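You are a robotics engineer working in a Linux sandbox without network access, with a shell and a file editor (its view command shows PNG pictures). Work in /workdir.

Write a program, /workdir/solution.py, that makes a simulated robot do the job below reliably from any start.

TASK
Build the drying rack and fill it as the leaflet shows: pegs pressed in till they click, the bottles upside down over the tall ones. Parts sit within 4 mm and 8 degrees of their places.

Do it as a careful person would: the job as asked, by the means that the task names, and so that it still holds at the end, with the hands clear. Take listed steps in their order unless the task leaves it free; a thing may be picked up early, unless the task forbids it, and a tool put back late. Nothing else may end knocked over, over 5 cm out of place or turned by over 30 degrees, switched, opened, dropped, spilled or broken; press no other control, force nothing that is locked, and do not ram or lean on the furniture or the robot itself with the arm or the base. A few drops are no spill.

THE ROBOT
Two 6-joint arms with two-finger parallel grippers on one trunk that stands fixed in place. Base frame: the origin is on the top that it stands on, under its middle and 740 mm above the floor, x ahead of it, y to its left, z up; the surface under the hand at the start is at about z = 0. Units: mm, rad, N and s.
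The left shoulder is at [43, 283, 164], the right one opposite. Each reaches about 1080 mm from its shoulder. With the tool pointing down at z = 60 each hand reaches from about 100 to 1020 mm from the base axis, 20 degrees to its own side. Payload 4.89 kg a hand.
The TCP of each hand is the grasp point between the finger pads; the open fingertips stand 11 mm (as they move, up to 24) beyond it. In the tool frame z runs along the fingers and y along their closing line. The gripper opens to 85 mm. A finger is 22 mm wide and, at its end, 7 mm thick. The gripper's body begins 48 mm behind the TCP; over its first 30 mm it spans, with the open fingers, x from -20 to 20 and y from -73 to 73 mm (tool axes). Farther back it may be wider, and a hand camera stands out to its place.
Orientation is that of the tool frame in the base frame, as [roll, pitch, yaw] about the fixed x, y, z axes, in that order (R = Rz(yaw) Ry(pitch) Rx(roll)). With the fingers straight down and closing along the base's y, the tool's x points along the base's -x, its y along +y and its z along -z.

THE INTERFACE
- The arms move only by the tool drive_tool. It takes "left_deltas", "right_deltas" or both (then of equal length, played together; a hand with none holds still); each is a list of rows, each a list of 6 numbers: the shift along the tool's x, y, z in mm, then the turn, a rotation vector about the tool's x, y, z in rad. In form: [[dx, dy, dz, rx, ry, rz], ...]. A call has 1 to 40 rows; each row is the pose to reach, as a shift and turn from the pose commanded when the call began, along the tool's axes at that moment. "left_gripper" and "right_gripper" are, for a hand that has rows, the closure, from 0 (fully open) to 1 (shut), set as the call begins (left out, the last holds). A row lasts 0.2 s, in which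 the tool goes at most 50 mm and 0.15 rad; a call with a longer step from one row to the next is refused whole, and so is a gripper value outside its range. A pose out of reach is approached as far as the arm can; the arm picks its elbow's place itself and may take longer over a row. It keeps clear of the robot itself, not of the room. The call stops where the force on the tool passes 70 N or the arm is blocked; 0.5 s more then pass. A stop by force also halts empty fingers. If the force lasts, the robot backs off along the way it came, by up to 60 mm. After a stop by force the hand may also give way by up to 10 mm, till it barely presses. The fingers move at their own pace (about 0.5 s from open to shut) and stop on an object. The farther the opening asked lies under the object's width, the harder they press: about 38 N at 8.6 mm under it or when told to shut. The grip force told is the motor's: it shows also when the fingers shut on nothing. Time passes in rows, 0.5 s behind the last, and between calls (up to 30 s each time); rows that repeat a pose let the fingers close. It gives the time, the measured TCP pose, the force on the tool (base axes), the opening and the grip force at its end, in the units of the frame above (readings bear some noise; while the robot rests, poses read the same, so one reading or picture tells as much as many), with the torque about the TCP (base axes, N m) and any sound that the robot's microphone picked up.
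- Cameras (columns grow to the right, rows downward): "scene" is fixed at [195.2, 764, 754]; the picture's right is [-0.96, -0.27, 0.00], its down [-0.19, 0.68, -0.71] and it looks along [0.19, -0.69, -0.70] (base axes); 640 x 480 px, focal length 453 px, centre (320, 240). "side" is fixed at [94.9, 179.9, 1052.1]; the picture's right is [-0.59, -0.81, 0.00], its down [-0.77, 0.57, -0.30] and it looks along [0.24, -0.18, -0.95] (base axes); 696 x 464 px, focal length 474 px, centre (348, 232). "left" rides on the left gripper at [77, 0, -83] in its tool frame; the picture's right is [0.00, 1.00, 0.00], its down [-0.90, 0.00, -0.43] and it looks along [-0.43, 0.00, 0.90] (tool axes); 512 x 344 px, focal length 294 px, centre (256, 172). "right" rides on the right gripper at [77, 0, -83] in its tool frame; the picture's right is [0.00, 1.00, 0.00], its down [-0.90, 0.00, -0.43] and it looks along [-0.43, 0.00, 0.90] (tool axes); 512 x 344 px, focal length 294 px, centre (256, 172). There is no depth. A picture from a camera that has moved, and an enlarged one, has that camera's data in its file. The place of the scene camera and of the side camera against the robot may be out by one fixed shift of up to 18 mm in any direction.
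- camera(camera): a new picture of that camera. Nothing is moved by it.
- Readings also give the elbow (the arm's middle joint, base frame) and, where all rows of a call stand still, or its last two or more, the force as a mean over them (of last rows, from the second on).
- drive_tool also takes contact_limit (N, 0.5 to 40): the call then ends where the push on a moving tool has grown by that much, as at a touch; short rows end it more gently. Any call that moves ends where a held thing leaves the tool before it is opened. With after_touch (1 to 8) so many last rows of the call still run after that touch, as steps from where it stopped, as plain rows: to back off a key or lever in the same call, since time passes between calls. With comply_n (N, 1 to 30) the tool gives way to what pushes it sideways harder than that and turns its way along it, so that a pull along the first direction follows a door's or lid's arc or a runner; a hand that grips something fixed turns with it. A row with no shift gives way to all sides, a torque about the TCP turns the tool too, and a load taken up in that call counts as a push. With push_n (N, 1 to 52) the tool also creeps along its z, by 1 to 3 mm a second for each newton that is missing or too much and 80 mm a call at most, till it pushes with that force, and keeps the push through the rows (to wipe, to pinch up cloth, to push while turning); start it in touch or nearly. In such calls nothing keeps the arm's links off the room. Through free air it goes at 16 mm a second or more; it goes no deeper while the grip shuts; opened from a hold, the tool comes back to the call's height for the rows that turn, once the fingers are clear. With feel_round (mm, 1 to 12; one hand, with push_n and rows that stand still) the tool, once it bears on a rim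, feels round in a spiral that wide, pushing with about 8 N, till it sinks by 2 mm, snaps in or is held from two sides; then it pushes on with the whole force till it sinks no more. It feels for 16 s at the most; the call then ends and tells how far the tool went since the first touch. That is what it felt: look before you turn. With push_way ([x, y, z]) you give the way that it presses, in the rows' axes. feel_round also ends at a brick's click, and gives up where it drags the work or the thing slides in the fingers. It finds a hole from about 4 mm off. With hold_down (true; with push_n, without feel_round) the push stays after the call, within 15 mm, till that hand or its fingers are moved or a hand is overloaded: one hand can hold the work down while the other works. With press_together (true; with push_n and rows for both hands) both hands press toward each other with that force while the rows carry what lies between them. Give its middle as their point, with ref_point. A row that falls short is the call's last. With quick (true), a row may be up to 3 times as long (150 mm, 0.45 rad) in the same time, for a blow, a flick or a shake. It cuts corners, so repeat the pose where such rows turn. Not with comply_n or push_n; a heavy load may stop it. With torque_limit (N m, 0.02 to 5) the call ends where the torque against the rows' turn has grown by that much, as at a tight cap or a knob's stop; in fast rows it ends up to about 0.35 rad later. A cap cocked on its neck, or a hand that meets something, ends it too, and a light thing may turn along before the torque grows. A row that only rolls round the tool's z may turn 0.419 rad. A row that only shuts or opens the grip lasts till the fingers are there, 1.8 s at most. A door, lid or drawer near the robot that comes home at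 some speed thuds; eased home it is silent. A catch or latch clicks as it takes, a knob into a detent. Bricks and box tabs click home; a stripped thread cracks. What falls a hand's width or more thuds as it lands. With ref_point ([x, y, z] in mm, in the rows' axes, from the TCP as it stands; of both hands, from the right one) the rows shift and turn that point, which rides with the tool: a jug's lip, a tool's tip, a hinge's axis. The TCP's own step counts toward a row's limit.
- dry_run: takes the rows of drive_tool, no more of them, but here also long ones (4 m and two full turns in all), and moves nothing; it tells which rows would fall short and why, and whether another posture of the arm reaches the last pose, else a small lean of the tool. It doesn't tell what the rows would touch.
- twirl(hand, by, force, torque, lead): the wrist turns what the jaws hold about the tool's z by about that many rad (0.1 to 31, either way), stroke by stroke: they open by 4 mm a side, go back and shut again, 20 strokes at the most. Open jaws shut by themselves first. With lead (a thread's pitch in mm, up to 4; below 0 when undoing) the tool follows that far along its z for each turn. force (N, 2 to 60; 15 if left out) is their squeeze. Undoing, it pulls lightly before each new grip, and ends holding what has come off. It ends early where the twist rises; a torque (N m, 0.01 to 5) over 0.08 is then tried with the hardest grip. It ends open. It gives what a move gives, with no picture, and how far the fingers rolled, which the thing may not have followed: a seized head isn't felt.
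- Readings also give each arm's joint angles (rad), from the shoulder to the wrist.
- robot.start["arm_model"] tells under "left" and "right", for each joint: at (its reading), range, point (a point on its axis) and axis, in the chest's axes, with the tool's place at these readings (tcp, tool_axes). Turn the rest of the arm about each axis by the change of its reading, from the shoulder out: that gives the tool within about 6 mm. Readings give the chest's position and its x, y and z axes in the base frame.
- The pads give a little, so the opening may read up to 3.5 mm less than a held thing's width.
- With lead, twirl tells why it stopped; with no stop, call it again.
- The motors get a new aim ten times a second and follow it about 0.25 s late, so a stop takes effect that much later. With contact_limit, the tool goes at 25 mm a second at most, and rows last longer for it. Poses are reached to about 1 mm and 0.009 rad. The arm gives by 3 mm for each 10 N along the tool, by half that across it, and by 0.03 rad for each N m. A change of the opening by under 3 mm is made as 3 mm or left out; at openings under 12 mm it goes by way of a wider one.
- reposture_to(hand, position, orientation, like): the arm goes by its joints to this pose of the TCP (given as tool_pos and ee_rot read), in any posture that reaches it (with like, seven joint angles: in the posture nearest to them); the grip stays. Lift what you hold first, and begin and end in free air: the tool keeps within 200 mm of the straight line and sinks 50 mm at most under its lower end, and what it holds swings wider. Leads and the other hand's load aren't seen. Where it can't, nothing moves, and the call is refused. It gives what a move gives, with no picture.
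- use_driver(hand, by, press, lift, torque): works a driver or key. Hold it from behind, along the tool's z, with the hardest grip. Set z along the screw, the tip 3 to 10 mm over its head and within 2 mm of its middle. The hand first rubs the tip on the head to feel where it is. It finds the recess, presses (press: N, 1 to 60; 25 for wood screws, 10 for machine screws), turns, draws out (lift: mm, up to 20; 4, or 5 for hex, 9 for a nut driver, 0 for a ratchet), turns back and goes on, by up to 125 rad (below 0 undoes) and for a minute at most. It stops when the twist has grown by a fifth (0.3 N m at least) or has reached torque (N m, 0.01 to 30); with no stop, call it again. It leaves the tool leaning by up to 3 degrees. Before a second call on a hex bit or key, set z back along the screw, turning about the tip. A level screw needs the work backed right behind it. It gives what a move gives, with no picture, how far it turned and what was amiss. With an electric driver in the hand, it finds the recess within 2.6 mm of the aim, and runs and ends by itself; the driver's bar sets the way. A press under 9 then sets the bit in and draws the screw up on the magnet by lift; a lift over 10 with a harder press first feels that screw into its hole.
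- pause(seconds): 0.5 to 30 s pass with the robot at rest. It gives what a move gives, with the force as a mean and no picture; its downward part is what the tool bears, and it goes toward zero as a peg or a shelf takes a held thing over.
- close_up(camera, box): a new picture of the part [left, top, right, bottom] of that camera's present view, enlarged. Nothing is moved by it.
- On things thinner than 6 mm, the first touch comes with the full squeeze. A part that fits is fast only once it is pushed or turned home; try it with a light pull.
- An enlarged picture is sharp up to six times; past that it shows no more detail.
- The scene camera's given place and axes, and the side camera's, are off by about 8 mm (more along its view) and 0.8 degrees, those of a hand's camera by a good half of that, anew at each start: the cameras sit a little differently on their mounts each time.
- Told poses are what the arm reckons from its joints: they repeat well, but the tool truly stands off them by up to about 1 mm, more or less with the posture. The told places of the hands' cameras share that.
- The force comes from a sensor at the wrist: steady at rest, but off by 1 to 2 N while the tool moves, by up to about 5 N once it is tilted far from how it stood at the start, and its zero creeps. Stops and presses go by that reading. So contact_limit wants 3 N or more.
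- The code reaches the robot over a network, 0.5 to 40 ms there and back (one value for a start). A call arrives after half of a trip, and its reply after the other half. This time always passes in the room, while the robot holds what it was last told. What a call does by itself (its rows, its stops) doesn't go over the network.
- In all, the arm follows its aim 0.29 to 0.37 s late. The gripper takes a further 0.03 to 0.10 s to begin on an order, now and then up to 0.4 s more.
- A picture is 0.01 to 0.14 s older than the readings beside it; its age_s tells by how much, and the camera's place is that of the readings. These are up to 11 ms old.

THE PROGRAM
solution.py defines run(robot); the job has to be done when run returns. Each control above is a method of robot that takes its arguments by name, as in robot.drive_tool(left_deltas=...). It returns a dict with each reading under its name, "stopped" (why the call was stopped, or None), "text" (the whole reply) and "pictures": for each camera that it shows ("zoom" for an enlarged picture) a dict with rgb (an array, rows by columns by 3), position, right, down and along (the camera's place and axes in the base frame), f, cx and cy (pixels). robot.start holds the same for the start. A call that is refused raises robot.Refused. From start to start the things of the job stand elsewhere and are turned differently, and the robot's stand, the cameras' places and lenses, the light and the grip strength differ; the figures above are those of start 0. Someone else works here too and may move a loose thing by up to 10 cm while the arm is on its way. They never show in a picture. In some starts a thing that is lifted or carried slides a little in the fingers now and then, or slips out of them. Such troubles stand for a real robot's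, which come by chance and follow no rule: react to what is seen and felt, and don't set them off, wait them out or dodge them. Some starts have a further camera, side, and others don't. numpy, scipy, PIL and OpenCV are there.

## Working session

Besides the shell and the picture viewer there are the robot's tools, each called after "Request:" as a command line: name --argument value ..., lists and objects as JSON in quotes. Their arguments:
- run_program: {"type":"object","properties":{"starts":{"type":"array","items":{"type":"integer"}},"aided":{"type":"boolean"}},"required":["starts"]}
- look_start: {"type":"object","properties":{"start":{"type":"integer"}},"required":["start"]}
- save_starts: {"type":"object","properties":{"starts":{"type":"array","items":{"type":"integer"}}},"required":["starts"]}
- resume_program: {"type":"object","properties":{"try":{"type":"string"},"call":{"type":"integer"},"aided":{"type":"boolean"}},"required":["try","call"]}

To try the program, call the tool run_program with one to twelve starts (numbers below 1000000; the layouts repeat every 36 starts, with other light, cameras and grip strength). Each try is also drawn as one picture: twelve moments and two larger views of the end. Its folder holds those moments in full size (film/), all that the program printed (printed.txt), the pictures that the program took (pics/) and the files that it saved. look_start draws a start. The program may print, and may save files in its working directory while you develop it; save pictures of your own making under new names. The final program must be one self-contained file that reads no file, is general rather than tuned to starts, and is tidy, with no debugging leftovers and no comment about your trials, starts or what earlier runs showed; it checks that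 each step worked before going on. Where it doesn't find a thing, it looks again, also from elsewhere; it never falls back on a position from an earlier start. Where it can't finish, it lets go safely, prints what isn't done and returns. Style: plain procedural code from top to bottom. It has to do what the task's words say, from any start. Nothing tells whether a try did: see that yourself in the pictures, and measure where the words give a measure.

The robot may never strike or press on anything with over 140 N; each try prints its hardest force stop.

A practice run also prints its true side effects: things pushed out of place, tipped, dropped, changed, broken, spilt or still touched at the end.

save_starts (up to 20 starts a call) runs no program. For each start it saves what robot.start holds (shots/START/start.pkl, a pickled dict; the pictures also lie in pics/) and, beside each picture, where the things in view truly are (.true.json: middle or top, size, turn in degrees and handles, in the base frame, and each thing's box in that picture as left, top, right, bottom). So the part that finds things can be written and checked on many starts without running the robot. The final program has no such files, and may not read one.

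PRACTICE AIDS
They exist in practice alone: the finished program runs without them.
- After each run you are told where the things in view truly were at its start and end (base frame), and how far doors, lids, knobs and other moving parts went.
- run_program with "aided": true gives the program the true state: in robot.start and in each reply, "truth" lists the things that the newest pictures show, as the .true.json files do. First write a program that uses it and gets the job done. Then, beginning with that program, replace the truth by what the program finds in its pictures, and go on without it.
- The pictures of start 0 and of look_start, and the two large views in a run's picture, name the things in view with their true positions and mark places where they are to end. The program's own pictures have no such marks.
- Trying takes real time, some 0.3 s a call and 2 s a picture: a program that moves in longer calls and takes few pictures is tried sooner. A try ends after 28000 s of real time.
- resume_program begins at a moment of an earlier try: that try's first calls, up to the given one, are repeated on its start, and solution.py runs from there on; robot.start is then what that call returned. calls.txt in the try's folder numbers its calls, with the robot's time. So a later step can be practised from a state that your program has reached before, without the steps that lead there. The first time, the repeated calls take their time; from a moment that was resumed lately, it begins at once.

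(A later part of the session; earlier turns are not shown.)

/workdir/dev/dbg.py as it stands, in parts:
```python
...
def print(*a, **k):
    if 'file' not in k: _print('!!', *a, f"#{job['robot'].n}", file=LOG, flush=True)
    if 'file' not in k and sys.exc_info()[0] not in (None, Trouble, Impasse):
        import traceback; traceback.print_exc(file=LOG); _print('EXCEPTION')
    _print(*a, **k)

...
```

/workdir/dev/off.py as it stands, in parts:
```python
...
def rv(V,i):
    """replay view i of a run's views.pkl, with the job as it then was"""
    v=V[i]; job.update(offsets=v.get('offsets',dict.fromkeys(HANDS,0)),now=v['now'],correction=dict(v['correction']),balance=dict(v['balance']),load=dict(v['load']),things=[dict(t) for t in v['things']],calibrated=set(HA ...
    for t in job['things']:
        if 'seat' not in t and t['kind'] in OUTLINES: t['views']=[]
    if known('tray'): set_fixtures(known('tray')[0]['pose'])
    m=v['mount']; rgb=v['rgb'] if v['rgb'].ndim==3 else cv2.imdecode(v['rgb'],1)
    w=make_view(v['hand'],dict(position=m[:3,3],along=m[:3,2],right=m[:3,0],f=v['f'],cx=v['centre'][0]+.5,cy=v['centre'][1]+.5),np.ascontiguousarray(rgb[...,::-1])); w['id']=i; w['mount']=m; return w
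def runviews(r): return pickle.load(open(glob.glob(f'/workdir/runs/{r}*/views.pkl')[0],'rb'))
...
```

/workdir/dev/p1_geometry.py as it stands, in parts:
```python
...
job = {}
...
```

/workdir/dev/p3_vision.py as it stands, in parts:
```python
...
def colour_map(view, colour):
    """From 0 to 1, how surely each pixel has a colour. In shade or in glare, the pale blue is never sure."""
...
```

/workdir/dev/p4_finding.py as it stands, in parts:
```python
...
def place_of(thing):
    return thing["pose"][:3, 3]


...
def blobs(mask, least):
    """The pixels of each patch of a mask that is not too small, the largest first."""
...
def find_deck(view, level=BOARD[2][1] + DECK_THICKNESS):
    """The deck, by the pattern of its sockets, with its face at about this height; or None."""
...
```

```bash
cd /workdir && grep -v "^   #\|^   fit\|scan\|plan" runs/$(ls runs | tail -1)/log.txt | cut -c1-220
```

```text
take ['seal', (-42, -81)] #752 t983
   detour right n3 effort 2.9/1.6 top 378 back 287 patience 400 load None
pose [ 313.48 -174.7    35.87] z[ 0.02  0.   -1.  ] yaw -165.11
ring [315.0, -175.0, 17.0, 0]
rail 7 8 | z 32.2 depth 8.1 t0 gap 31.9 grip 1.2 Fz -0.1 | z 92.2 depth 8.1 t0 gap 31.7 grip 1.2 Fz -0.6 | z 92.1 depth 8.2 t0 gap 31.7 grip 0.9 Fz -0.7
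ring [315.0, -175.0, 17.0, 0]
rail 7 5 | z 32.7 depth 7.2 t0 gap 35.3 grip 0.6 Fz 0.1 | z 92.8 depth 6.2 t1 gap 34.8 grip 0.6 Fz -0.4 | z 92.7 depth 6.3 t1 gap 34.8 grip 0.5 Fz -0.4
ring [315.0, -175.0, 17.0, 0]
rail 7 10 | z 33.5 depth 6.9 t0 gap 30.5 grip 1.7 Fz 0.5 | z 91.7 depth 6.7 t0 gap 30.5 grip 1.6 Fz -0.6 | z 91.7 depth 6.7 t0 gap 30.5 grip 2.5 Fz -0.7
ring [315.0, -175.0, 17.0, 0]
rail 5 10 | z 35.1 depth 5.5 t0 gap 28.1 grip 3.1 Fz 0.3 | z 94.1 depth 5.5 t1 gap 28.1 grip 3.0 Fz -1.1 | z 94.1 depth 5.5 t1 gap 28.1 grip 3.3 Fz -0.6
ring [316.0, -176.0, 17.0, 0]
rail 5 8 | z 34.2 depth 6.0 t0 gap 32.4 grip 1.8 Fz 0.4 | z 94.9 depth 6.3 t1 gap 32.4 grip 1.1 Fz -1.1 | z 94.9 depth 6.3 t1 gap 32.4 grip 1.1 Fz -0.9
ring [317.0, -176.0, 17.0, 0]
rail 5 5 | z 34.9 depth 6.1 t5 gap 34.3 grip 1.0 Fz 0.0 | z 94.3 depth 6.7 t5 gap 34.3 grip 0.9 Fz -0.8 | z 94.2 depth 6.8 t5 gap 34.3 grip 0.6 Fz -0.9
ring [317.0, -177.0, 17.0, 0]
rail 7 8 | z 33.4 depth 6.9 t0 gap 31.7 grip 1.5 Fz -0.7 | z 92.1 depth 7.2 t0 gap 31.7 grip 1.4 Fz -0.8 | z 92.0 depth 7.3 t0 gap 31.7 grip 1.3 Fz -0.5
```

```bash
cd /workdir; cat > /tmp/a.py <<'EOF'
exec(open('/workdir/dev/off.py').read())
V=runviews('043_start108014')
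_fit=fit; L=[]
def fit(t,*a,**k):
    r=_fit(t,*a,**k); L.append((place_of(t).round(),place_of(r).round(1),round(r['match'],2),round(r['in sight'],2))); return r
ims=[]
for i in (19,20,21,22,23,24,25,26,49,50):
    v=rv(V,i); L.clear(); d=find_deck(v,23.6)
    n=[len(blobs((colour_map(v,c)>0.5)&~v['robot'],40)) for c in ('yellow','green')]
    print(i,v['hand'],n,job['balance'][v['hand']],L,d is not None)
    if i in (19,20,49):
        im=v['rgb']; m=np.dstack([colour_map(v,'yellow'),colour_map(v,'green'),v['robot']*.5]); ims.append(cv2.resize(np.vstack([im,np.uint8(m*255)]),None,fx=.45,fy=.45,interpolation=cv2.INTER_AREA))
cv2.imwrite('m.png',np.hstack(ims)[...,::-1])
EOF
python3 /tmp/a.py; grep -n "def colour_map" -A24 dev/p3_vision.py
```

```text
19 right [5, 4] [0.98 1.   1.04] [(array([321., -17.,   6.]), array([321.6, -17.6,   9.1]), np.float64(0.96), np.float64(0.43))] False
20 right [5, 5] [0.98 1.   1.04] [(array([318., -17.,   5.]), array([318.4, -17.2,   9.3]), np.float64(0.97), np.float64(0.37))] False
21 right [5, 5] [0.98 1.   1.04] [(array([318., -17.,   5.]), array([318.4, -17.2,   9.3]), np.float64(0.97), np.float64(0.37))] False
22 right [9, 5] [0.98 1.   1.04] [(array([322., -20.,   4.]), array([321.9, -20.4,   8.8]), np.float64(0.95), np.float64(0.36))] False
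23 right [5, 5] [0.98 1.   1.04] [(array([319., -18.,   6.]), array([318.6, -17.6,   9.2]), np.float64(0.97), np.float64(0.37))] False
24 right [5, 4] [0.98 1.   1.04] [(array([322., -17.,   5.]), array([321.5, -17.6,   9.3]), np.float64(0.96), np.float64(0.46))] True
25 right [6, 3] [0.98 1.   1.04] [(array([316., -12.,   9.]), array([316.3, -11.6,  12.9]), np.float64(0.95), np.float64(0.54))] True
26 right [7, 3] [0.98 1.   1.04] [(array([327., -25.,   7.]), array([327.5, -24.8,  10.8]), np.float64(0.9), np.float64(0.44))] False
49 right [5, 5] [0.98 1.   1.04] [(array([322., -23.,   7.]), array([321.8, -23.3,   9.3]), np.float64(0.95), np.float64(0.5))] True
50 right [9, 3] [0.98 1.   1.04] [(array([329., -17.,   9.]), array([329. , -17. ,  11.9]), np.float64(0.91), np.float64(0.51))] True
88:def colour_map(view, colour):
89-    """From 0 to 1, how surely each pixel has a colour. In shade or in glare, the pale blue is never sure."""
90-    if colour not in view["maps"]:
91-        red, green, blue = cv2.split(view["smooth"] * np.float32(job["balance"][view["hand"]]))
92-        total = red + green + blue + 12
93-        levels = red[::4, ::4]
94-        light = red / (np.median(levels[levels >= 0.4 * np.percentile(levels, 85)]) + 0.1)
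95-        redness, yellowness = (red - green) / total, (red + green - 2 * blue) / total
96-        bounds = [a * redness + b * yellowness + c * light + d for a, b, c, d in COLOURS[colour]]
97-        least, most = 0, 1
98-        if colour == "blue":
99-            least, most = 0.5 * colour_map(view, "shaded blue"), 1 - np.float32(view["smooth"][..., 0] > GLARE) / 2
100-        view["maps"][colour] = np.clip(np.min(bounds, 0) + 0.5, least, most)
101-    return view["maps"][colour]
102-
103-
104-# ---------------------------------------------------------------- outlines
105-
106-def round_outline(outline, eye, spacing):
107-    """Points on the visible outline of a turned part, and the outward normals of its surface there."""
108-    profile = np.array(outline, float)
109-    bore = profile[:, 1].min() if np.array_equal(profile[0], profile[-1]) else 0.0
110-    outer = profile[:2] if bore else profile
111-    if not bore:
112-        profile = np.r_[[(profile[0, 0], 0)], profile, [(profile[-1, 0], 0)]]
```

View /workdir/m.png

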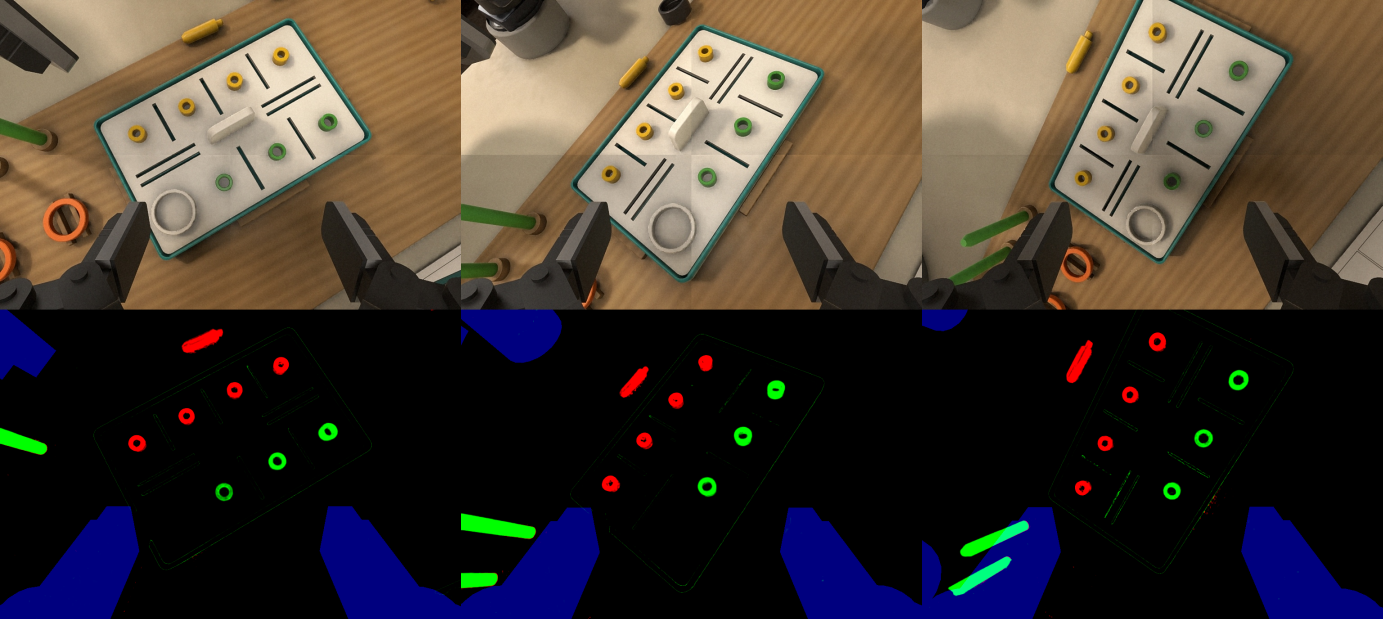

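```bash
cd /workdir && wc -l dev/p*.py && cat build.sh
```

```text
   516 dev/p1_geometry.py
   116 dev/p2_motion.py
   257 dev/p3_vision.py
   306 dev/p4_finding.py
   317 dev/p5_planning.py
   716 dev/p6_handling.py
    15 dev/pegs.py
    14 dev/pix.py
  2257 total
ctx7: dry_run probe: base keep-out only from z~30..95 (r<=105, lobes), free below -> FEET + way["rise"]=4 + 72 spins when cornered. Tray has play on the board (rotates ~1 deg): never re-anchor fixture rotation.
seal test (run 027, closing along y): depth 2.3..5 below middle, ask 24..27 all held; depth 1.2 or touching rail side -> lost
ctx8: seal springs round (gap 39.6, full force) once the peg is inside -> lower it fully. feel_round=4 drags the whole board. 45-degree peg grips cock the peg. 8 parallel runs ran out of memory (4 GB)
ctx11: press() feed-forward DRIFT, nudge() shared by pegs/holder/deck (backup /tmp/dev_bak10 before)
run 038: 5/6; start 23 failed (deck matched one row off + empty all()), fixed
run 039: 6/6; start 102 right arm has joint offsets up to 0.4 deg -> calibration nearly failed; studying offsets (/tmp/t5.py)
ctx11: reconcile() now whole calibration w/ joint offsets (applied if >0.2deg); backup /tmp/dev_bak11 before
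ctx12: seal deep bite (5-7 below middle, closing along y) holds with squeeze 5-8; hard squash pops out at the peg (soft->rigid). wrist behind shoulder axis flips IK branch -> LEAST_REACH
#!/bin/bash
# build.sh [extra files] -> solution.py
cd /workdir; cat dev/p[0-9]_*.py $(for f in "$@"; do echo dev/$f.py; done) > solution.py; python3 -m py_compile solution.py && wc -l solution.py
```

```bash
cd /workdir && cat dev/p1_geometry.py dev/p2_motion.py
```

```text
"""Build the drying rack as the leaflet shows and fill it.

The hand cameras are calibrated on the sockets of the deck. Every part is then found by its colour and
outline, gripped, passed to the other hand if it has to be turned over, put in, and looked at again.
Lengths are in mm; poses are 4 x 4 matrices in the base frame.
"""
import collections
import functools
import itertools

import cv2
import numpy as np
from scipy.optimize import least_squares
from scipy.spatial.transform import Rotation

X, Y, Z = np.eye(3)
HANDS = ("left", "right")
OTHER = {"left": "right", "right": "left"}

# Parts as (height, radius) outlines about the axis that points up in the finished rack.
OUTLINES = {
    "green peg": [(0, 2.7), (1, 3.6), (8, 3.6), (8, 6.1), (80, 6.1), (86, 3.5)],
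    "yellow peg": [(0, 2.7), (1, 3.6), (8, 3.6), (8, 6.5), (42, 6.4), (48, 3.6)],
    "holder": [(0, 16.25), (61.5, 16.25)],
    "collar": [(0, 19.7), (18, 19.7), (18, 16.2), (0, 16.2), (0, 19.7)],
    "seal": [(0, 19.7), (6, 19.7), (6, 14.3), (0, 14.3), (0, 19.7)],
    "bottle": [(0, 16.0), (14, 16.0), (18, 19.6), (24, 22.0), (109, 22.0), (112, 19.5)],
    "brush": [(0, 8.0), (76, 8.0), (86, 4.5), (86, 10.7), (124, 10.9), (128, 2.0)],
}
LENGTH = {kind: max(h for h, _ in outline) for kind, outline in OUTLINES.items()}
RADIUS = {kind: max(r for _, r in outline) for kind, outline in OUTLINES.items()}
RINGS = ("collar", "seal")
SLIM = ("green peg", "yellow peg", "brush")
BRISTLES = 85.0
MOUTHS = {"bottle": [(-1, 12.5)], "holder": [(1, 13.2)], "collar": [(1, 16.2), (1, 19.7), (-1, 16.2), (-1, 19.7)]}
SOCKET = [(0, 7.75), (7.8, 7.75)]

# For each kind of part: the width that the fingers meet, how far under it they are sent, the heights between
# which they may bear, how much of that they must cover, and how far the part is lowered straight into place.
WIDTH = {"deck": 8.4, "green peg": 12.2, "yellow peg": 13.0, "holder": 32.5, "collar": 39.4, "seal": 39.4,
         "bottle": 44.0, "brush": 21.5}
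SQUEEZE = {"deck": 9, "green peg": 13, "yellow peg": 13, "holder": 7, "collar": 7, "seal": 14, "bottle": 7,
           "brush": 7}
SHANK = {"green peg": (9, 80), "yellow peg": (8, 42), "holder": (0, 61), "collar": (0, 18), "bottle": (24, 109),
         "brush": (86, 124)}
LEAST_BITE = {"green peg": 8, "yellow peg": 6, "holder": 12, "collar": 8, "bottle": 12, "brush": 15}
LEAD_IN = {"deck": 30, "green peg": 25, "yellow peg": 25, "holder": 25, "collar": 62, "seal": 54, "bottle": 100,
           "brush": 75}

# How high above its place a part may come to a touch, and the parts that fit too closely to go in by sight alone.
SEATED = {"deck": 2.0, "holder": 3.0, "collar": 6.0, "seal": 3.5, "bottle": 10.0, "brush": 20.0}
TIGHT = ("deck", "green peg", "yellow peg", "holder")

# How high above its place a peg stands once its stud has entered the hole, and where it rests before the click.
STUD_ENTERED, DETENT = 5.8, 3.7

# By how many degrees the tool may be off the top of a part that it puts in.
MOST_PITCH = {kind: 30 if "peg" in kind else 55 for kind in WIDTH}

# The slopes of its axis, in degrees, at which a part may be put down on the board, the steadiest first.
STEADY = {"deck": (90,), **dict.fromkeys(RINGS, (90, -90, 60, -60, 40, -40, 20, -20)),
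          **dict.fromkeys(SLIM, (0, 20, -20, 40, -40, 60, -60)),
          **dict.fromkeys(("holder", "bottle"), (90, -90, 0, 20, -20, 40, -40, 60, -60))}

# The deck, from the middle of its upper face, with x toward the green row.
DECK_HALF = (71.5, 111.5)
DECK_THICKNESS = 5.6
DECK_LEVEL = 23.6
SOCKET_HEIGHT = 7.8
YELLOW_SOCKETS = [(-42, 81), (-42, 27), (-42, -27), (-42, -81)]
GREEN_SOCKETS = [(40, 84), (40, 26), (40, -32)]
SOCKET_TOPS = np.array([(x, y, SOCKET_HEIGHT) for x, y in YELLOW_SOCKETS + GREEN_SOCKETS])
DECK_MARKS = np.r_[SOCKET_TOPS, [(x * DECK_HALF[0], y * DECK_HALF[1], 0) for x in (1, -1) for y in (1, -1)]]
HOLDER_SEAT = (40, -85)
TAB = ((-6, 2.4), (-22, 22), (0, 30.4))
SEATS = {"deck": [(0, 0)], "green peg": GREEN_SOCKETS, "yellow peg": YELLOW_SOCKETS, "holder": [HOLDER_SEAT],
         "collar": YELLOW_SOCKETS[:2], "seal": YELLOW_SOCKETS[2:], "bottle": GREEN_SOCKETS, "brush": [HOLDER_SEAT]}
STEPS = [(kind, seat) for kind, seats in SEATS.items() for seat in seats]

# The tray, and the board that it is fixed on, from the middle of the tray at table level.
TRAY_HALF = (75.6, 115.5)
TRAY_RIM = 26.0
BOARD = ((-126, 186), (-402, 402), (0, 6))
STANDS = ([(-95, 195 + 55 * i, 10.7, 16) for i in range(4)] + [(-90, -170 - 55 * i, 10.7, 16) for i in range(3)]
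          + [(62, -335, 13.5, 22)])
STAND_BORE = 4.2
RAILS = [((-27, 17), (y - 12, y + 12), (6, 14)) for y in (-180, -255)]
CHOCKS = [((-83, 83), (-42, 42), (6, 16)), ((-42, 42), (-123, 123), (6, 16))]
FURNITURE = [((410, 900), (-2000, 2000), (-100, 2000)), ((363, 900), (345, 2000), (305, 2000)),
             ((85, 900), (-2000, -620), (490, 2000)), ((85, 900), (-2000, 2000), (880, 2000))]
UNEXPLORED = [((480, 900), (-400, 450), (0, 290)), ((680, 900), (-2000, 2000), (0, 2000)),
              ((350, 900), (-2000, -490), (490, 2000)), ((630, 900), (225, 2000), (305, 2000))]
SEARCH_SPOTS = [(330, 130), (300, 440), (130, 260), (330, -180), (380, -480), (130, -260), (520, -330), (500, 420),
                (130, 0), (200, -650), (200, 650)]
LEAFLET_MIDDLE, LEAFLET_FACING = (282, 0, 138), (-268, 0, 145)
MEETING_SPACE = ((270, -200, 230), (470, 200, 420))
ABOVE_THINGS = 135.0
BLOCKS = {"deck": (DECK_HALF, -2.5, 0), "tray": (TRAY_HALF, 6, TRAY_RIM), "leaflet": ((152, 210), -2, 0),
          "board": ((154, 400), 0, 6)}

# A colour lies within bounds on redness, yellowness and lightness: each row, ending in a constant, is above 0.
COLOURS = {
    "yellow": [(-18, 7, 0, -1.5), (0, 7, 0, -3.0), (15, 0, 0, 0.6)],
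    "green": [(-12, 0, 0, -0.5), (3, 7, 0, -0.7)],
    "teal": [(-15, 0, 0, -1.7), (-3, -7, 0, 0.7)],
    "orange": [(15, -4.8, 0, -0.9), (-3, 9, 0, -3.3)],
    "pink": [(10, -4, 0, -0.9), (3, -9, 0, 3.3)],
    "blue": [(-8, -10, 0, 0.5), (25, -5, 0, 1.2), (0, 0, 5, -1.8)],
    "shaded blue": [(0, -15, -4.5, 6.9), (25, -5, 0, 1.2), (0, 0, 8, -2.4)],
    "black": [(0, -4.5, -9, 5.0), (15, 0, 0, 1.0)],
    "white": [(0, -12, 0, 1.6), (0, 0, 4, -3.0), (20, 0, 0, 1.0)],
}
COLOUR = {"green peg": "green", "yellow peg": "yellow", "holder": "teal", "collar": "black", "seal": "orange",
          "bottle": "blue", "brush": "pink", "deck": "white", "tray": "teal", "leaflet": "white", "board": None}
WOOD = np.array([1.3, 1.0, 0.66])
GLARE = 240
PICTURE = np.array([512.0, 344.0])
ROUND = np.array([(np.cos(a), np.sin(a), 0) for a in np.arange(24) * np.pi / 12])

# Families of directions that the axis of a loose part may have.
AT_REST = [[Z], ROUND[:12]]
LEANING = [np.cos(slope) * ROUND + np.sin(slope) * Z for slope in np.radians((22, 42, 62))]

# The right arm; the left one is its mirror image.
SHOULDER = np.array([60.0, -420.0, 164.0])
UPPER_ARM, FOREARM, SIDE_STEP, WRIST, TOOL = 425.0, 392.0, 134.0, 100.0, 242.0
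JOINT_LOW = np.array([-2.9, -1.6, 0.45, -1.08, 0.3, -2.98])
JOINT_HIGH = np.array([2.9, 1.9, 2.8, 4.7, 2.8, 2.98])
JOINT_DOUBT = 0.0018
JOINT_LEVERS = np.array([750.0, 750.0, 550.0, 330.0, 280.0, 110.0])
LIMB_RADII = np.array([60.0, 61.0, 52.0, 59.0, 42.0, 42.0, 42.0, 41.0])
LIMB_BERTHS = np.array([2.0, 2.0, 15.0, 22.0, 22.0, 22.0, 22.0, 22.0])
SHOULDER_BERTH = 18.0
FULL_GAP = 85.0
FAR = 130.0
PARKED = [np.array([pan, -0.35, 1.85, 1.5, 1.57, 0.0]) for pan in (-0.35, -1.3, -2.5)]

# Nearer to the axis of its shoulder than this, the wrist could lead the arm over into another posture.
LEAST_REACH = 155.0

# How far the tool drifts away from its shoulder for each newton that it pushes down with.
DRIFT = 0.075

# The state of the job, set up by run:
#   robot, now, load      the robot, its latest readings, and what each hand holds
#   things, fixtures      the things that have been seen, with their poses, and the fixed solids round them
#   board, overview       the pose of the board, and the first views of it
#   lost, fallen          where a part was last lost, and the kinds of parts that may have fallen
#   tried, balks          the ways tried at the present step, and how often its part would not go in
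#   clicked, troubled     whether the present peg has clicked, and whether the last step went wrong
#   offsets               how far the joints of each arm truly stand from their readings
#   calibrated, correction, balance, focal      what is known of each hand camera
job = {}


class Trouble(Exception):
    """A step has not worked out; it may be tried again."""


class Impasse(Exception):
    """The job cannot go on."""


# ---------------------------------------------------------------- poses

def unit(v):
    return np.asarray(v, float) / np.linalg.norm(v, axis=-1, keepdims=True)


def frame(place, z=Z, x=X):
    """The pose at a place with this z axis, its x axis as near to x as can be."""
    z = unit(z)
    y = np.cross(z, x)
    y = unit(y if np.linalg.norm(y) > 1e-6 else np.cross(z, np.roll(x, 1)))
    pose = np.eye(4)
    pose[:3] = np.column_stack([np.cross(y, z), y, z, place])
    return pose


def turn(vector, place=(0, 0, 0)):
    """The pose of a rotation vector and a place; also of many at once."""
    rotation = Rotation.from_rotvec(vector).as_matrix()
    pose = np.zeros(rotation.shape[:-2] + (4, 4))
    pose[..., :3, :3], pose[..., :3, 3], pose[..., 3, 3] = rotation, place, 1
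    return pose


def shifted(pose, by):
    pose = np.array(pose)
    pose[..., :3, 3] += by
    return pose


def apply(pose, points):
    return np.asarray(points, float) @ np.swapaxes(pose[..., :3, :3], -1, -2) + pose[..., None, :3, 3]


def steps(start, ends):
    """The shifts and rotation vectors from one pose to others, along its own axes."""
    relative = np.linalg.inv(start) @ ends
    return relative[..., :3, 3], Rotation.from_matrix(relative[..., :3, :3]).as_rotvec()


def angle(a, b):
    return np.degrees(np.arccos(np.clip(np.dot(unit(a), unit(b)), -1, 1)))


def straight(start, end, step=45.0):
    """Poses on the straight way to the end pose."""
    shift, rotation = steps(start, end)
    count = int(max(np.linalg.norm(shift) / step, np.linalg.norm(rotation) / 0.14)) + 1
    shares = np.linspace(0, 1, count + 1)[1:, None]
    return start @ turn(shares * rotation, shares * shift)


# ---------------------------------------------------------------- kinematics

def mirror(hand):
    return np.array([1.0, -1.0 if hand == "left" else 1.0, 1.0, 1.0])


def forward(hand, joints):
    """The tool pose, and the two ends of each limb from the base to the gripper."""
    q = [np.asarray(joints, float)[..., i, None] for i in range(6)]
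    out, side = np.cos(q[0]) * X + np.sin(q[0]) * Y, np.cos(q[0]) * Y - np.sin(q[0]) * X
    shoulder = SHOULDER + 0 * out
    elbow = shoulder + UPPER_ARM * (np.sin(q[1]) * out + np.cos(q[1]) * Z)
    wrist = elbow + FOREARM * (np.sin(q[1] + q[2]) * out + np.cos(q[1] + q[2]) * Z)
    pitch = q[1] + q[2] - q[3]
    link = np.cos(pitch) * out - np.sin(pitch) * Z
    z = np.cos(q[4]) * side - np.sin(q[4]) * (np.cos(pitch) * Z + np.sin(pitch) * out)
    x = -np.cos(q[5]) * link - np.sin(q[5]) * np.cross(z, link)
    knee = wrist + SIDE_STEP * side
    hub = knee + WRIST * link
    pose = np.zeros(z.shape[:-1] + (4, 4))
    pose[..., :3, :], pose[..., 3, 3] = np.stack([x, np.cross(z, x), z, hub + TOOL * z], -1), 1
    limbs = [(shoulder - 160 * Z, shoulder + 8 * Z), (shoulder, shoulder + 150 * side),
             (shoulder + 138 * side, elbow + 138 * side), (elbow + 150 * side, elbow + 20 * side),
             (elbow + 7 * side, wrist + 7 * side), (wrist - 12 * side, knee), (knee - 18 * link, hub),
             (hub - 18 * z, hub + 110 * z)]
    flip = mirror(hand)
    return pose * np.outer(flip, flip), np.stack([np.stack(ends, -2) for ends in limbs], -3) * flip[:3]


def inverse(hand, pose):
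    """The joint angles for a tool pose with the elbow up; not a number where it is out of reach."""
    pose = pose * np.outer(mirror(hand), mirror(hand))
    x, z = pose[..., :3, 0], pose[..., :3, 2]
    hub = pose[..., :3, 3] - TOOL * z - SHOULDER
    with np.errstate(invalid="ignore"):
        pan = np.arctan2(hub[..., 1], hub[..., 0]) - np.arcsin(SIDE_STEP / np.hypot(hub[..., 0], hub[..., 1]))
        out = np.cos(pan)[..., None] * X + np.sin(pan)[..., None] * Y
        pitch = np.arctan2(-(z * out).sum(-1), -z[..., 2])
        link = np.cos(pitch)[..., None] * out - np.sin(pitch)[..., None] * Z
        wrist = hub - WRIST * link
        ahead, up = (wrist * out).sum(-1), wrist[..., 2]
        elbow = np.arccos((ahead ** 2 + up ** 2 - UPPER_ARM ** 2 - FOREARM ** 2) / (2 * UPPER_ARM * FOREARM))
        lift = np.arctan2(ahead, up) - np.arctan2(FOREARM * np.sin(elbow), UPPER_ARM + FOREARM * np.cos(elbow))
        bend = (lift + elbow - pitch + 1.3) % (2 * np.pi) - 1.3
        swing = np.arccos((z * np.cross(Z, out)).sum(-1))
        roll = np.arctan2(-(x * np.cross(z, link)).sum(-1), -(x * link).sum(-1))
    return np.stack([pan, lift, elbow, bend, swing, roll], -1)


def in_range(joints, margin=0.0):
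    return ((joints > JOINT_LOW + margin) & (joints < JOINT_HIGH - margin)).all(-1)


def stray(hand, joints):
    """The shift and turn from the told pose of a hand to its true one, in this posture."""
    return forward(hand, joints)[0] @ np.linalg.inv(forward(hand, joints - job["offsets"][hand])[0])


def posture(hand):
    return np.delete(job["now"][hand + "_joint angles"], 2) + job["offsets"][hand]


def tool(hand):
    rotation = Rotation.from_euler("xyz", job["now"][hand + "_ee_rot"])
    return stray(hand, posture(hand)) @ turn(rotation.as_rotvec(), job["now"][hand + "_tool_pos"])


def force_on(hand):
    return np.array(job["now"][hand + "_contact_force"])


def gap(hand):
    return job["now"][hand + "_finger_gap"]


def fingertip(opening):
    """How far the fingertips stand beyond the TCP at this opening."""
    return np.sqrt(57.5 ** 2 - (opening / 2 - 5.7) ** 2) - 33.3


# ---------------------------------------------------------------- room for the arms

def box(pose, spans, skin=0.0):
    """A solid as one row: middle, axes, half sizes, whether it is round, and the thickness of its skin."""
    spans = np.array(spans, float)
    return np.r_[apply(pose, [spans.mean(1)])[0], pose[:3, :3].T.ravel(), np.diff(spans)[:, 0] / 2, 0, skin]


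def cylinder(start, end, radius, skin=0.0):
    start, end = np.asarray(start, float), np.asarray(end, float)
    axes = frame(start, end - start)[:3, :3]
    return np.r_[(start + end) / 2, axes.T.ravel(), radius, radius, np.linalg.norm(end - start) / 2, 1, skin]


CAMERA = frame((77, 0, -83), (-0.4302, 0, 0.9028), Y)
DRAWN_BACK = turn(np.zeros((4, 3)), np.outer([0, -20, -45, -70], Z))
MAST = [cylinder((0, 0, 97), (-170, 0, 870), 0, 20), cylinder((-170, 0, 800), (-170, 0, 930), 0, 70)]
MAST_FOOT = [cylinder((0, 0, 0), (0, 0, 70), 48, 6), box(np.eye(4), ((-105, 68), (-20, 20), (75, 105)), 6)]
FEET = MAST_FOOT + [cylinder((SHOULDER[0], y, low), (SHOULDER[0], y, high), radius, 10)
< truncated lines 315-338 >
    """The spans of the two pads and of the plates behind them, in the tool frame."""
    half, tip = opening / 2, fingertip(opening)
    return [((-width, width), sorted((side * (half + near), side * (half + far))), (tip - 40, tip - short))
            for side in (1, -1) for width, near, far, short in ((11, 0, 7.5, 0), (7.5, 7.5, 13, 4.5))]


@functools.lru_cache(64)
def hand_balls(opening):
    """Balls (x, y, z, radius) that cover the gripper and its camera, in the tool frame, without the fingers."""
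    half, tip, shut = opening / 2, fingertip(opening), 1 - opening / FULL_GAP
    joint, crank = np.array([half + 24, tip - 52]), np.array([62 - 7 * shut, -87 + 24 * shut])
    knuckle, root = np.array([half + 8, tip - 47]), np.array([13, -77])
    balls = [(80, 0, -98, 22), (52, 0, -115, 10), (-42, 0, -92, 20), (-42, 0, -108, 20), (0, 0, -118, 40)]
    for side in (1, -1):
        balls += [(0, side * 14, -70, 22), (0, side * 28, -85, 20), (0, side * (half + 15), tip - 50, 13)]
        balls += [(x, side * y, z, 9) for x in (-6, 6) for y, z in np.linspace(joint, crank, 4)]
        balls += [(x, side * y, z, 7) for x in (-11, 11) for y, z in np.linspace(knuckle, root, 3, endpoint=False)]
    return np.array(balls, float)


@functools.lru_cache(64)
def finger_points(opening):
    """Points along the edges and faces of the fingers, as balls without a radius."""
    points = []
    for across, thick, along in finger_boxes(opening):
        points += itertools.product(np.linspace(*across, 5), thick, [along[1]], [0])
        points += itertools.product(np.linspace(*across, 3), thick, along[1] - np.array([5, 12, 22, 34]), [0])
    return np.array(points)


def part_balls(thing):
    """Balls that cover a part, in its own frame."""
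    if thing["kind"] == "deck":
        return np.array([(x, y, 0, 14) for x in np.linspace(-62, 62, 5) for y in np.linspace(-102, 102, 8)])
    length, radius = LENGTH[thing["kind"]], RADIUS[thing["kind"]]
    end = max(length / 2 - 0.6 * radius, 0)
    return np.array([(0, 0, z, 1.1 * radius) for z in np.linspace(-end, end, int(length / radius) + 1)])


def part_solids(thing):
    pose = thing["pose"]
    if thing["kind"] == "deck":
        studs = [(x, y, 8.0) for x, y in YELLOW_SOCKETS + GREEN_SOCKETS] + [HOLDER_SEAT + (21.0,)]
        return ([box(pose, [(-h, h) for h in DECK_HALF] + [(-DECK_THICKNESS, 0)]),
                 box(pose, TAB)]
                + [cylinder(*apply(pose, [(x, y, 0), (x, y, SOCKET_HEIGHT)]), r) for x, y, r in studs])
    if thing["kind"] == "tray":
        x, y = TRAY_HALF
        walls = [((-x, x), sorted((s * y, s * (y - 3)))) for s in (1, -1)]
        walls += [(sorted((s * x, s * (x - 3))), (-y, y)) for s in (1, -1)]
        return [box(pose, wall + ((6, TRAY_RIM),)) for wall in walls] + [box(pose, ((-x, x), (-y, y), (6, 12)))]
    if thing["kind"] == "leaflet":
        return [box(pose, [(-h - 3, h + 3) for h in BLOCKS["leaflet"][0]] + [(-130, 2)])]
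    half = LENGTH[thing["kind"]] / 2
    return [cylinder(*apply(pose, [(0, 0, -half), (0, 0, half)]), RADIUS[thing["kind"]])]


def room_solids(but=None):
    """All that stands on the table, and the furniture. What is on the deck has left the table with it."""
    things = [thing for thing in job["things"] if thing is not but and ("seat" not in thing or known("deck"))]
    return job["fixtures"] + [solid for thing in things for solid in part_solids(thing)]


def gripper_solids(pose, opening):
    balls = hand_balls(opening)
    solids = [np.r_[middle, np.eye(3).ravel(), 0, 0, 0, 0, radius]
              for middle, radius in zip(apply(pose, balls[:, :3]), balls[:, 3])]
    return solids + [box(pose, spans) for spans in finger_boxes(opening)]


def limb_distances(points, ends):
    """The distance of points to the middle line of a limb, for many postures at once."""
    along = (ends[:, 1] - ends[:, 0])[:, None]
    offset = points - ends[:, :1]
    share = np.clip((offset * along).sum(-1) / (along * along).sum(-1), 0, 1)
    return np.linalg.norm(offset - share[..., None] * along, axis=-1)


def arm_balls(hand, joints, opening, load=None):
    """Balls that cover an arm in many postures: their middles and radii, the limb of each, and the limbs' ends."""
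    pose, limbs = forward(hand, np.atleast_2d(joints))
    counts = (0, 3, 9, 3, 10, 4, 4, 4)
    groups = [hand_balls(opening), finger_points(opening)]
    if load is not None:
        balls = part_balls(load)
        groups.append(np.column_stack([apply(load["grip"], balls[:, :3]), balls[:, 3]]))
    middles = [np.linspace(limbs[:, i, 0], limbs[:, i, 1], count, axis=1) for i, count in enumerate(counts)]
    middles += [apply(pose, balls[:, :3]) for balls in groups]
    radii = np.concatenate([np.repeat(LIMB_RADII, counts)] + [balls[:, 3] for balls in groups])
    limb = np.repeat(np.arange(len(middles)), [m.shape[1] for m in middles])
    return np.concatenate(middles, 1), radii, limb, limbs


def leeway(hand, joints, opening, room, other=None, load=None, travelling=False):
    """By how many mm each posture keeps its safe distances; below zero where it does not.

    The columns are for the room, the arm itself, the two groups of solids of the other arm, and the height.
    A travelling arm keeps wide of everything, and high enough to pass over any part, wherever that may be put.
    """
    points, radii, limb, limbs = arm_balls(hand, joints, opening, load)
    margin = np.where(limb < 8, 10.0, np.where(limb == 8, 4.0, 0.8)) + 8.0 * travelling
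    margin[limb == 1], margin[limb == 2] = SHOULDER_BERTH, 3.0
    free = np.full((len(points), 5), 100.0)
    free[:, 0] = (distances(points, room) - radii - margin).min(1)
    free[:, 1] = (distances(points[:, limb > 3], FEET) - radii[limb > 3] - 0.8).min(1)
    free[:, 1] = np.minimum(free[:, 1], np.linalg.norm(limbs[:, 6, 1, :2] - limbs[:, 0, 0, :2], axis=1) - LEAST_REACH)
    for own, first, safe in ((0, 4, 22), (1, 4, 24), (2, 5, 40), (4, 8, 20)):
        far = limb >= first
        apart = limb_distances(points[:, far], limbs[:, own]) - radii[far] - LIMB_RADII[own] - safe
        free[:, 1] = np.minimum(free[:, 1], apart.min(1))
    if other is not None:
        free[:, 2] = (distances(points, other[0]) - radii - 22).min(1)
        free[:, 3] = (distances(points, other[1]) - radii - np.where(limb < 8, 22, margin)).min(1)
    if travelling:
        free[:, 4] = (points[..., 2] - radii)[:, limb > 3].min(1) - ABOVE_THINGS
    return free


def other_arm(hand, joints=None, opening=None):
    """The solids of the camera mast and the other arm; and those of them that a gripper may come nearer to."""
    other = OTHER[hand]
    pose, limbs = forward(other, posture(other) if joints is None else joints)
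    gripper, load = gripper_solids(pose, opening or gap(other)), job["load"][other]
    if load is not None and opening is None:
        gripper += part_solids({"kind": load["kind"], "pose": pose @ load["grip"]})
    arm = [cylinder(*ends, 0, radius) for ends, radius in zip(limbs, LIMB_RADII + LIMB_BERTHS)]
    return MAST + arm, MAST_FOOT + gripper


def effort(start, joints):
    """About how many seconds it takes from one posture to others."""
    return np.linalg.norm((joints - start) * np.array([2.4, 2.0, 1.6, 1.4, 1.4, 1.3]), axis=-1)


def way_is_free(start, end, check):
    count = int(np.linalg.norm((end - start) * JOINT_LEVERS) / 18) + 2
    way = np.linspace(start, end, count)[1:]
    return all(check(way[first::4]).all() for first in (2, 0, 1, 3) if len(way) > first)


def find_way(hand, goal, opening, patience):
    """Postures that lead an arm to the goal through free room, by two growing trees where need be; or None."""
    start, room, other = posture(hand), room_solids(), other_arm(hand)

    def free_by(joints):
        return leeway(hand, joints, opening, room, other, job["load"][hand], travelling=True)

    ends = np.array([start, goal])
    slack = np.minimum(free_by(ends), 0) - 1

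    def check(joints):
        away = np.linalg.norm((joints - ends[:, None]) * JOINT_LEVERS, axis=-1)[..., None]
        needed = slack[:, None] + np.maximum(away - 60, 0) * np.array([0.1, 0.03, 0.05, 0.1, 0.25])
        return (free_by(joints) >= np.minimum(needed.min(0), 0)).all(1)

    if way_is_free(start, goal, check):
        return [start, goal]
    random = job["random"]
    trees = [[(start, [start])], [(goal, [goal])]]
    for attempt in range(patience):
        growing, facing = trees[attempt % 2], trees[1 - attempt % 2]
        aim = start + random.random() * (goal - start) + random.normal(size=6) * min(0.25 + attempt / 150, 1.0)
        node, way = min(growing, key=lambda entry: effort(entry[0], aim))
        aim = np.clip(node + (aim - node) * min(1, 1.5 / effort(node, aim)), JOINT_LOW + 0.15, JOINT_HIGH - 0.1)
        if not (check(aim[None])[0] and way_is_free(node, aim, check)):
            continue
        growing.append((aim, way + [aim]))
        node, rest = min(facing, key=lambda entry: effort(entry[0], aim))
        if way_is_free(aim, node, check):
            way = (way + [aim] + rest[::-1])[::-1 if attempt % 2 else 1]
            short = [0]
            while short[-1] < len(way) - 1:
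                short.append(next(i for i in range(len(way) - 1, short[-1], -1)
                                  if i == short[-1] + 1 or way_is_free(way[short[-1]], way[i], check)))
            return [way[i] for i in short]
    return None


# ---------------------------------------------------------------- moving

def drive(hand, poses, opening=None, **options):
    """Play poses as rows; tells why the call stopped, or None."""
    poses = np.r_[[tool(hand)], poses]
    joints = inverse(hand, poses)
    told = np.linalg.inv(stray(hand, np.where(np.isnan(joints), posture(hand), joints))) @ poses
    options[hand + "_deltas"] = np.hstack(steps(told[0], told[1:])).round(6).tolist()
    if opening is not None:
        options[hand + "_gripper"] = float(np.clip(1 - opening / FULL_GAP, 0, 1))
    job["now"] = job["robot"].drive_tool(**options)
    job["clicked"] |= "snap" in job["now"]["text"] or "click" in job["now"]["text"]
    return job["now"]["stopped"]


def play(hand, poses, opening=None):
    """Follow poses through free air; tells whether the tool has arrived."""
    poses = list(poses) + [poses[-1]] * 2
    while poses:
        poses[:1] = straight(tool(hand), poses[0], 48)
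        too_far = np.linalg.norm(steps(tool(hand), np.array(poses[:40]))[1], axis=1) > 2.9
        count = np.argmax(too_far) if too_far.any() else len(too_far)
        rows, poses = poses[:count], poses[count:]
        stopped = drive(hand, rows, opening)
        if stopped:
            raise Trouble(f"the {hand} arm was stopped: {stopped}")
        shift, rotation = steps(tool(hand), rows[-1])
        if np.linalg.norm(shift) > 8 or np.linalg.norm(rotation) > 0.06:
            return False
    return True


def move(hand, poses, opening=None):
    """Go straight from one pose to the next."""
    poses = [tool(hand)] + list(poses)
    if not play(hand, np.concatenate([straight(a, b) for a, b in zip(poses, poses[1:])]), opening):
        raise Trouble(f"the {hand} arm fell short of its goal")


def align(hand, pose):
    """Move to a pose, and take out what error is left."""
    for _ in range(4):
        shift, rotation = steps(tool(hand), pose)
        if np.linalg.norm(shift) > 0.5 or np.linalg.norm(rotation) > 0.005:
            move(hand, [pose])


def follow(hand, goal, opening=None, patience=400):
    """Move an arm to a posture along a free way, at the pace that the rows allow; tells whether it got there."""
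    way = find_way(hand, goal, max(gap(hand), opening or 0), patience)
    if way is None:
        return False
    exact = inverse(hand, tool(hand))
    way[0] = exact if effort(way[0], exact) < 0.1 else way[0]
    fine = np.concatenate([np.linspace(a, b, int(effort(a, b) * 60) + 2) for a, b in zip(way, way[1:])])
    poses = forward(hand, fine)[0]
    shifts, rotations = steps(poses[:-1], poses[1:])
    pace = np.maximum(np.linalg.norm(shifts, axis=1) / 47, np.linalg.norm(rotations, axis=1) / 0.14)
    rows = np.r_[0, np.cumsum(np.maximum(pace, np.abs(np.diff(fine, axis=0)).max(1) / 0.2))]
    marks = np.linspace(0, rows[-1], int(rows[-1]) + 2)[1:]
    return play(hand, forward(hand, np.column_stack([np.interp(marks, rows, q) for q in fine.T]))[0], opening)


def parkings(hand):
    """The parked postures of an arm that its shoulder can swing to, past the things that stand beside it."""
    for parked in PARKED:
        sweep = np.linspace(np.r_[posture(hand)[0], parked[1:]], parked, 30)
        room = distances(forward(hand, sweep)[1][:, 1, 1], room_solids()) - LIMB_RADII[1]
        if room.min() >= min(SHOULDER_BERTH, room[0]):
            yield parked


def try_travel(hand, goal, opening=None, parked=None):
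    """Bring an arm to a posture, and tell whether it got there.

    The other arm is first brought to its own, and parked if there is no ready way round it.
    """
    other = OTHER[hand]
    parked = posture(other) if parked is None else parked
    retreats = list(parkings(other)) if job["load"][other] is None else []
    is_out = retreats and min(effort(parked, retreats)) > 0.1
    for parked, patience in [(parked, 25 if is_out else 400)] + [(retreat, 400) for retreat in retreats]:
        if is_spared(hand, goal, parked, opening or gap(hand), -3):
            ready = (effort(posture(other), parked) < 0.1
                     or is_spared(other, parked, posture(hand), gap(other), -3) and follow(other, parked)
                     or follow(hand, PARKED[0]) and follow(other, parked))
            if ready and follow(hand, goal, opening, patience):
                return True
    return False


def travel(hand, goal, opening=None, parked=None):
    if not try_travel(hand, goal, opening, parked):
        raise Trouble(f"there is no free way for the {hand} arm")


def is_spared(hand, joints, parked, opening, least=0):
    """Whether these postures of an arm keep clear of the other arm in its posture."""
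    return leeway(hand, joints, opening, [], other_arm(hand, parked), job["load"][hand])[:, 2:4].min() >= least


def aside(hand, joints, opening):
    """A posture of the other arm that leaves room for these postures: its present one or a parked one; or None."""
    postures = itertools.chain([posture(OTHER[hand])], parkings(OTHER[hand]))
    return next((parked for parked in postures if is_spared(hand, joints, parked, opening)), None)


def set_gap(hand, opening):
    drive(hand, [tool(hand)] * 2, opening)


def creep(hand, poses, limit=5.0):
    """Move slowly through poses, up to a touch; tells whether there was none."""
    poses = [tool(hand)] + list(poses)
    rows = np.concatenate([straight(a, b, 4.5) for a, b in zip(poses, poses[1:])])
    return not any(drive(hand, rows[first:first + 40], contact_limit=limit) for first in range(0, len(rows), 40))
```

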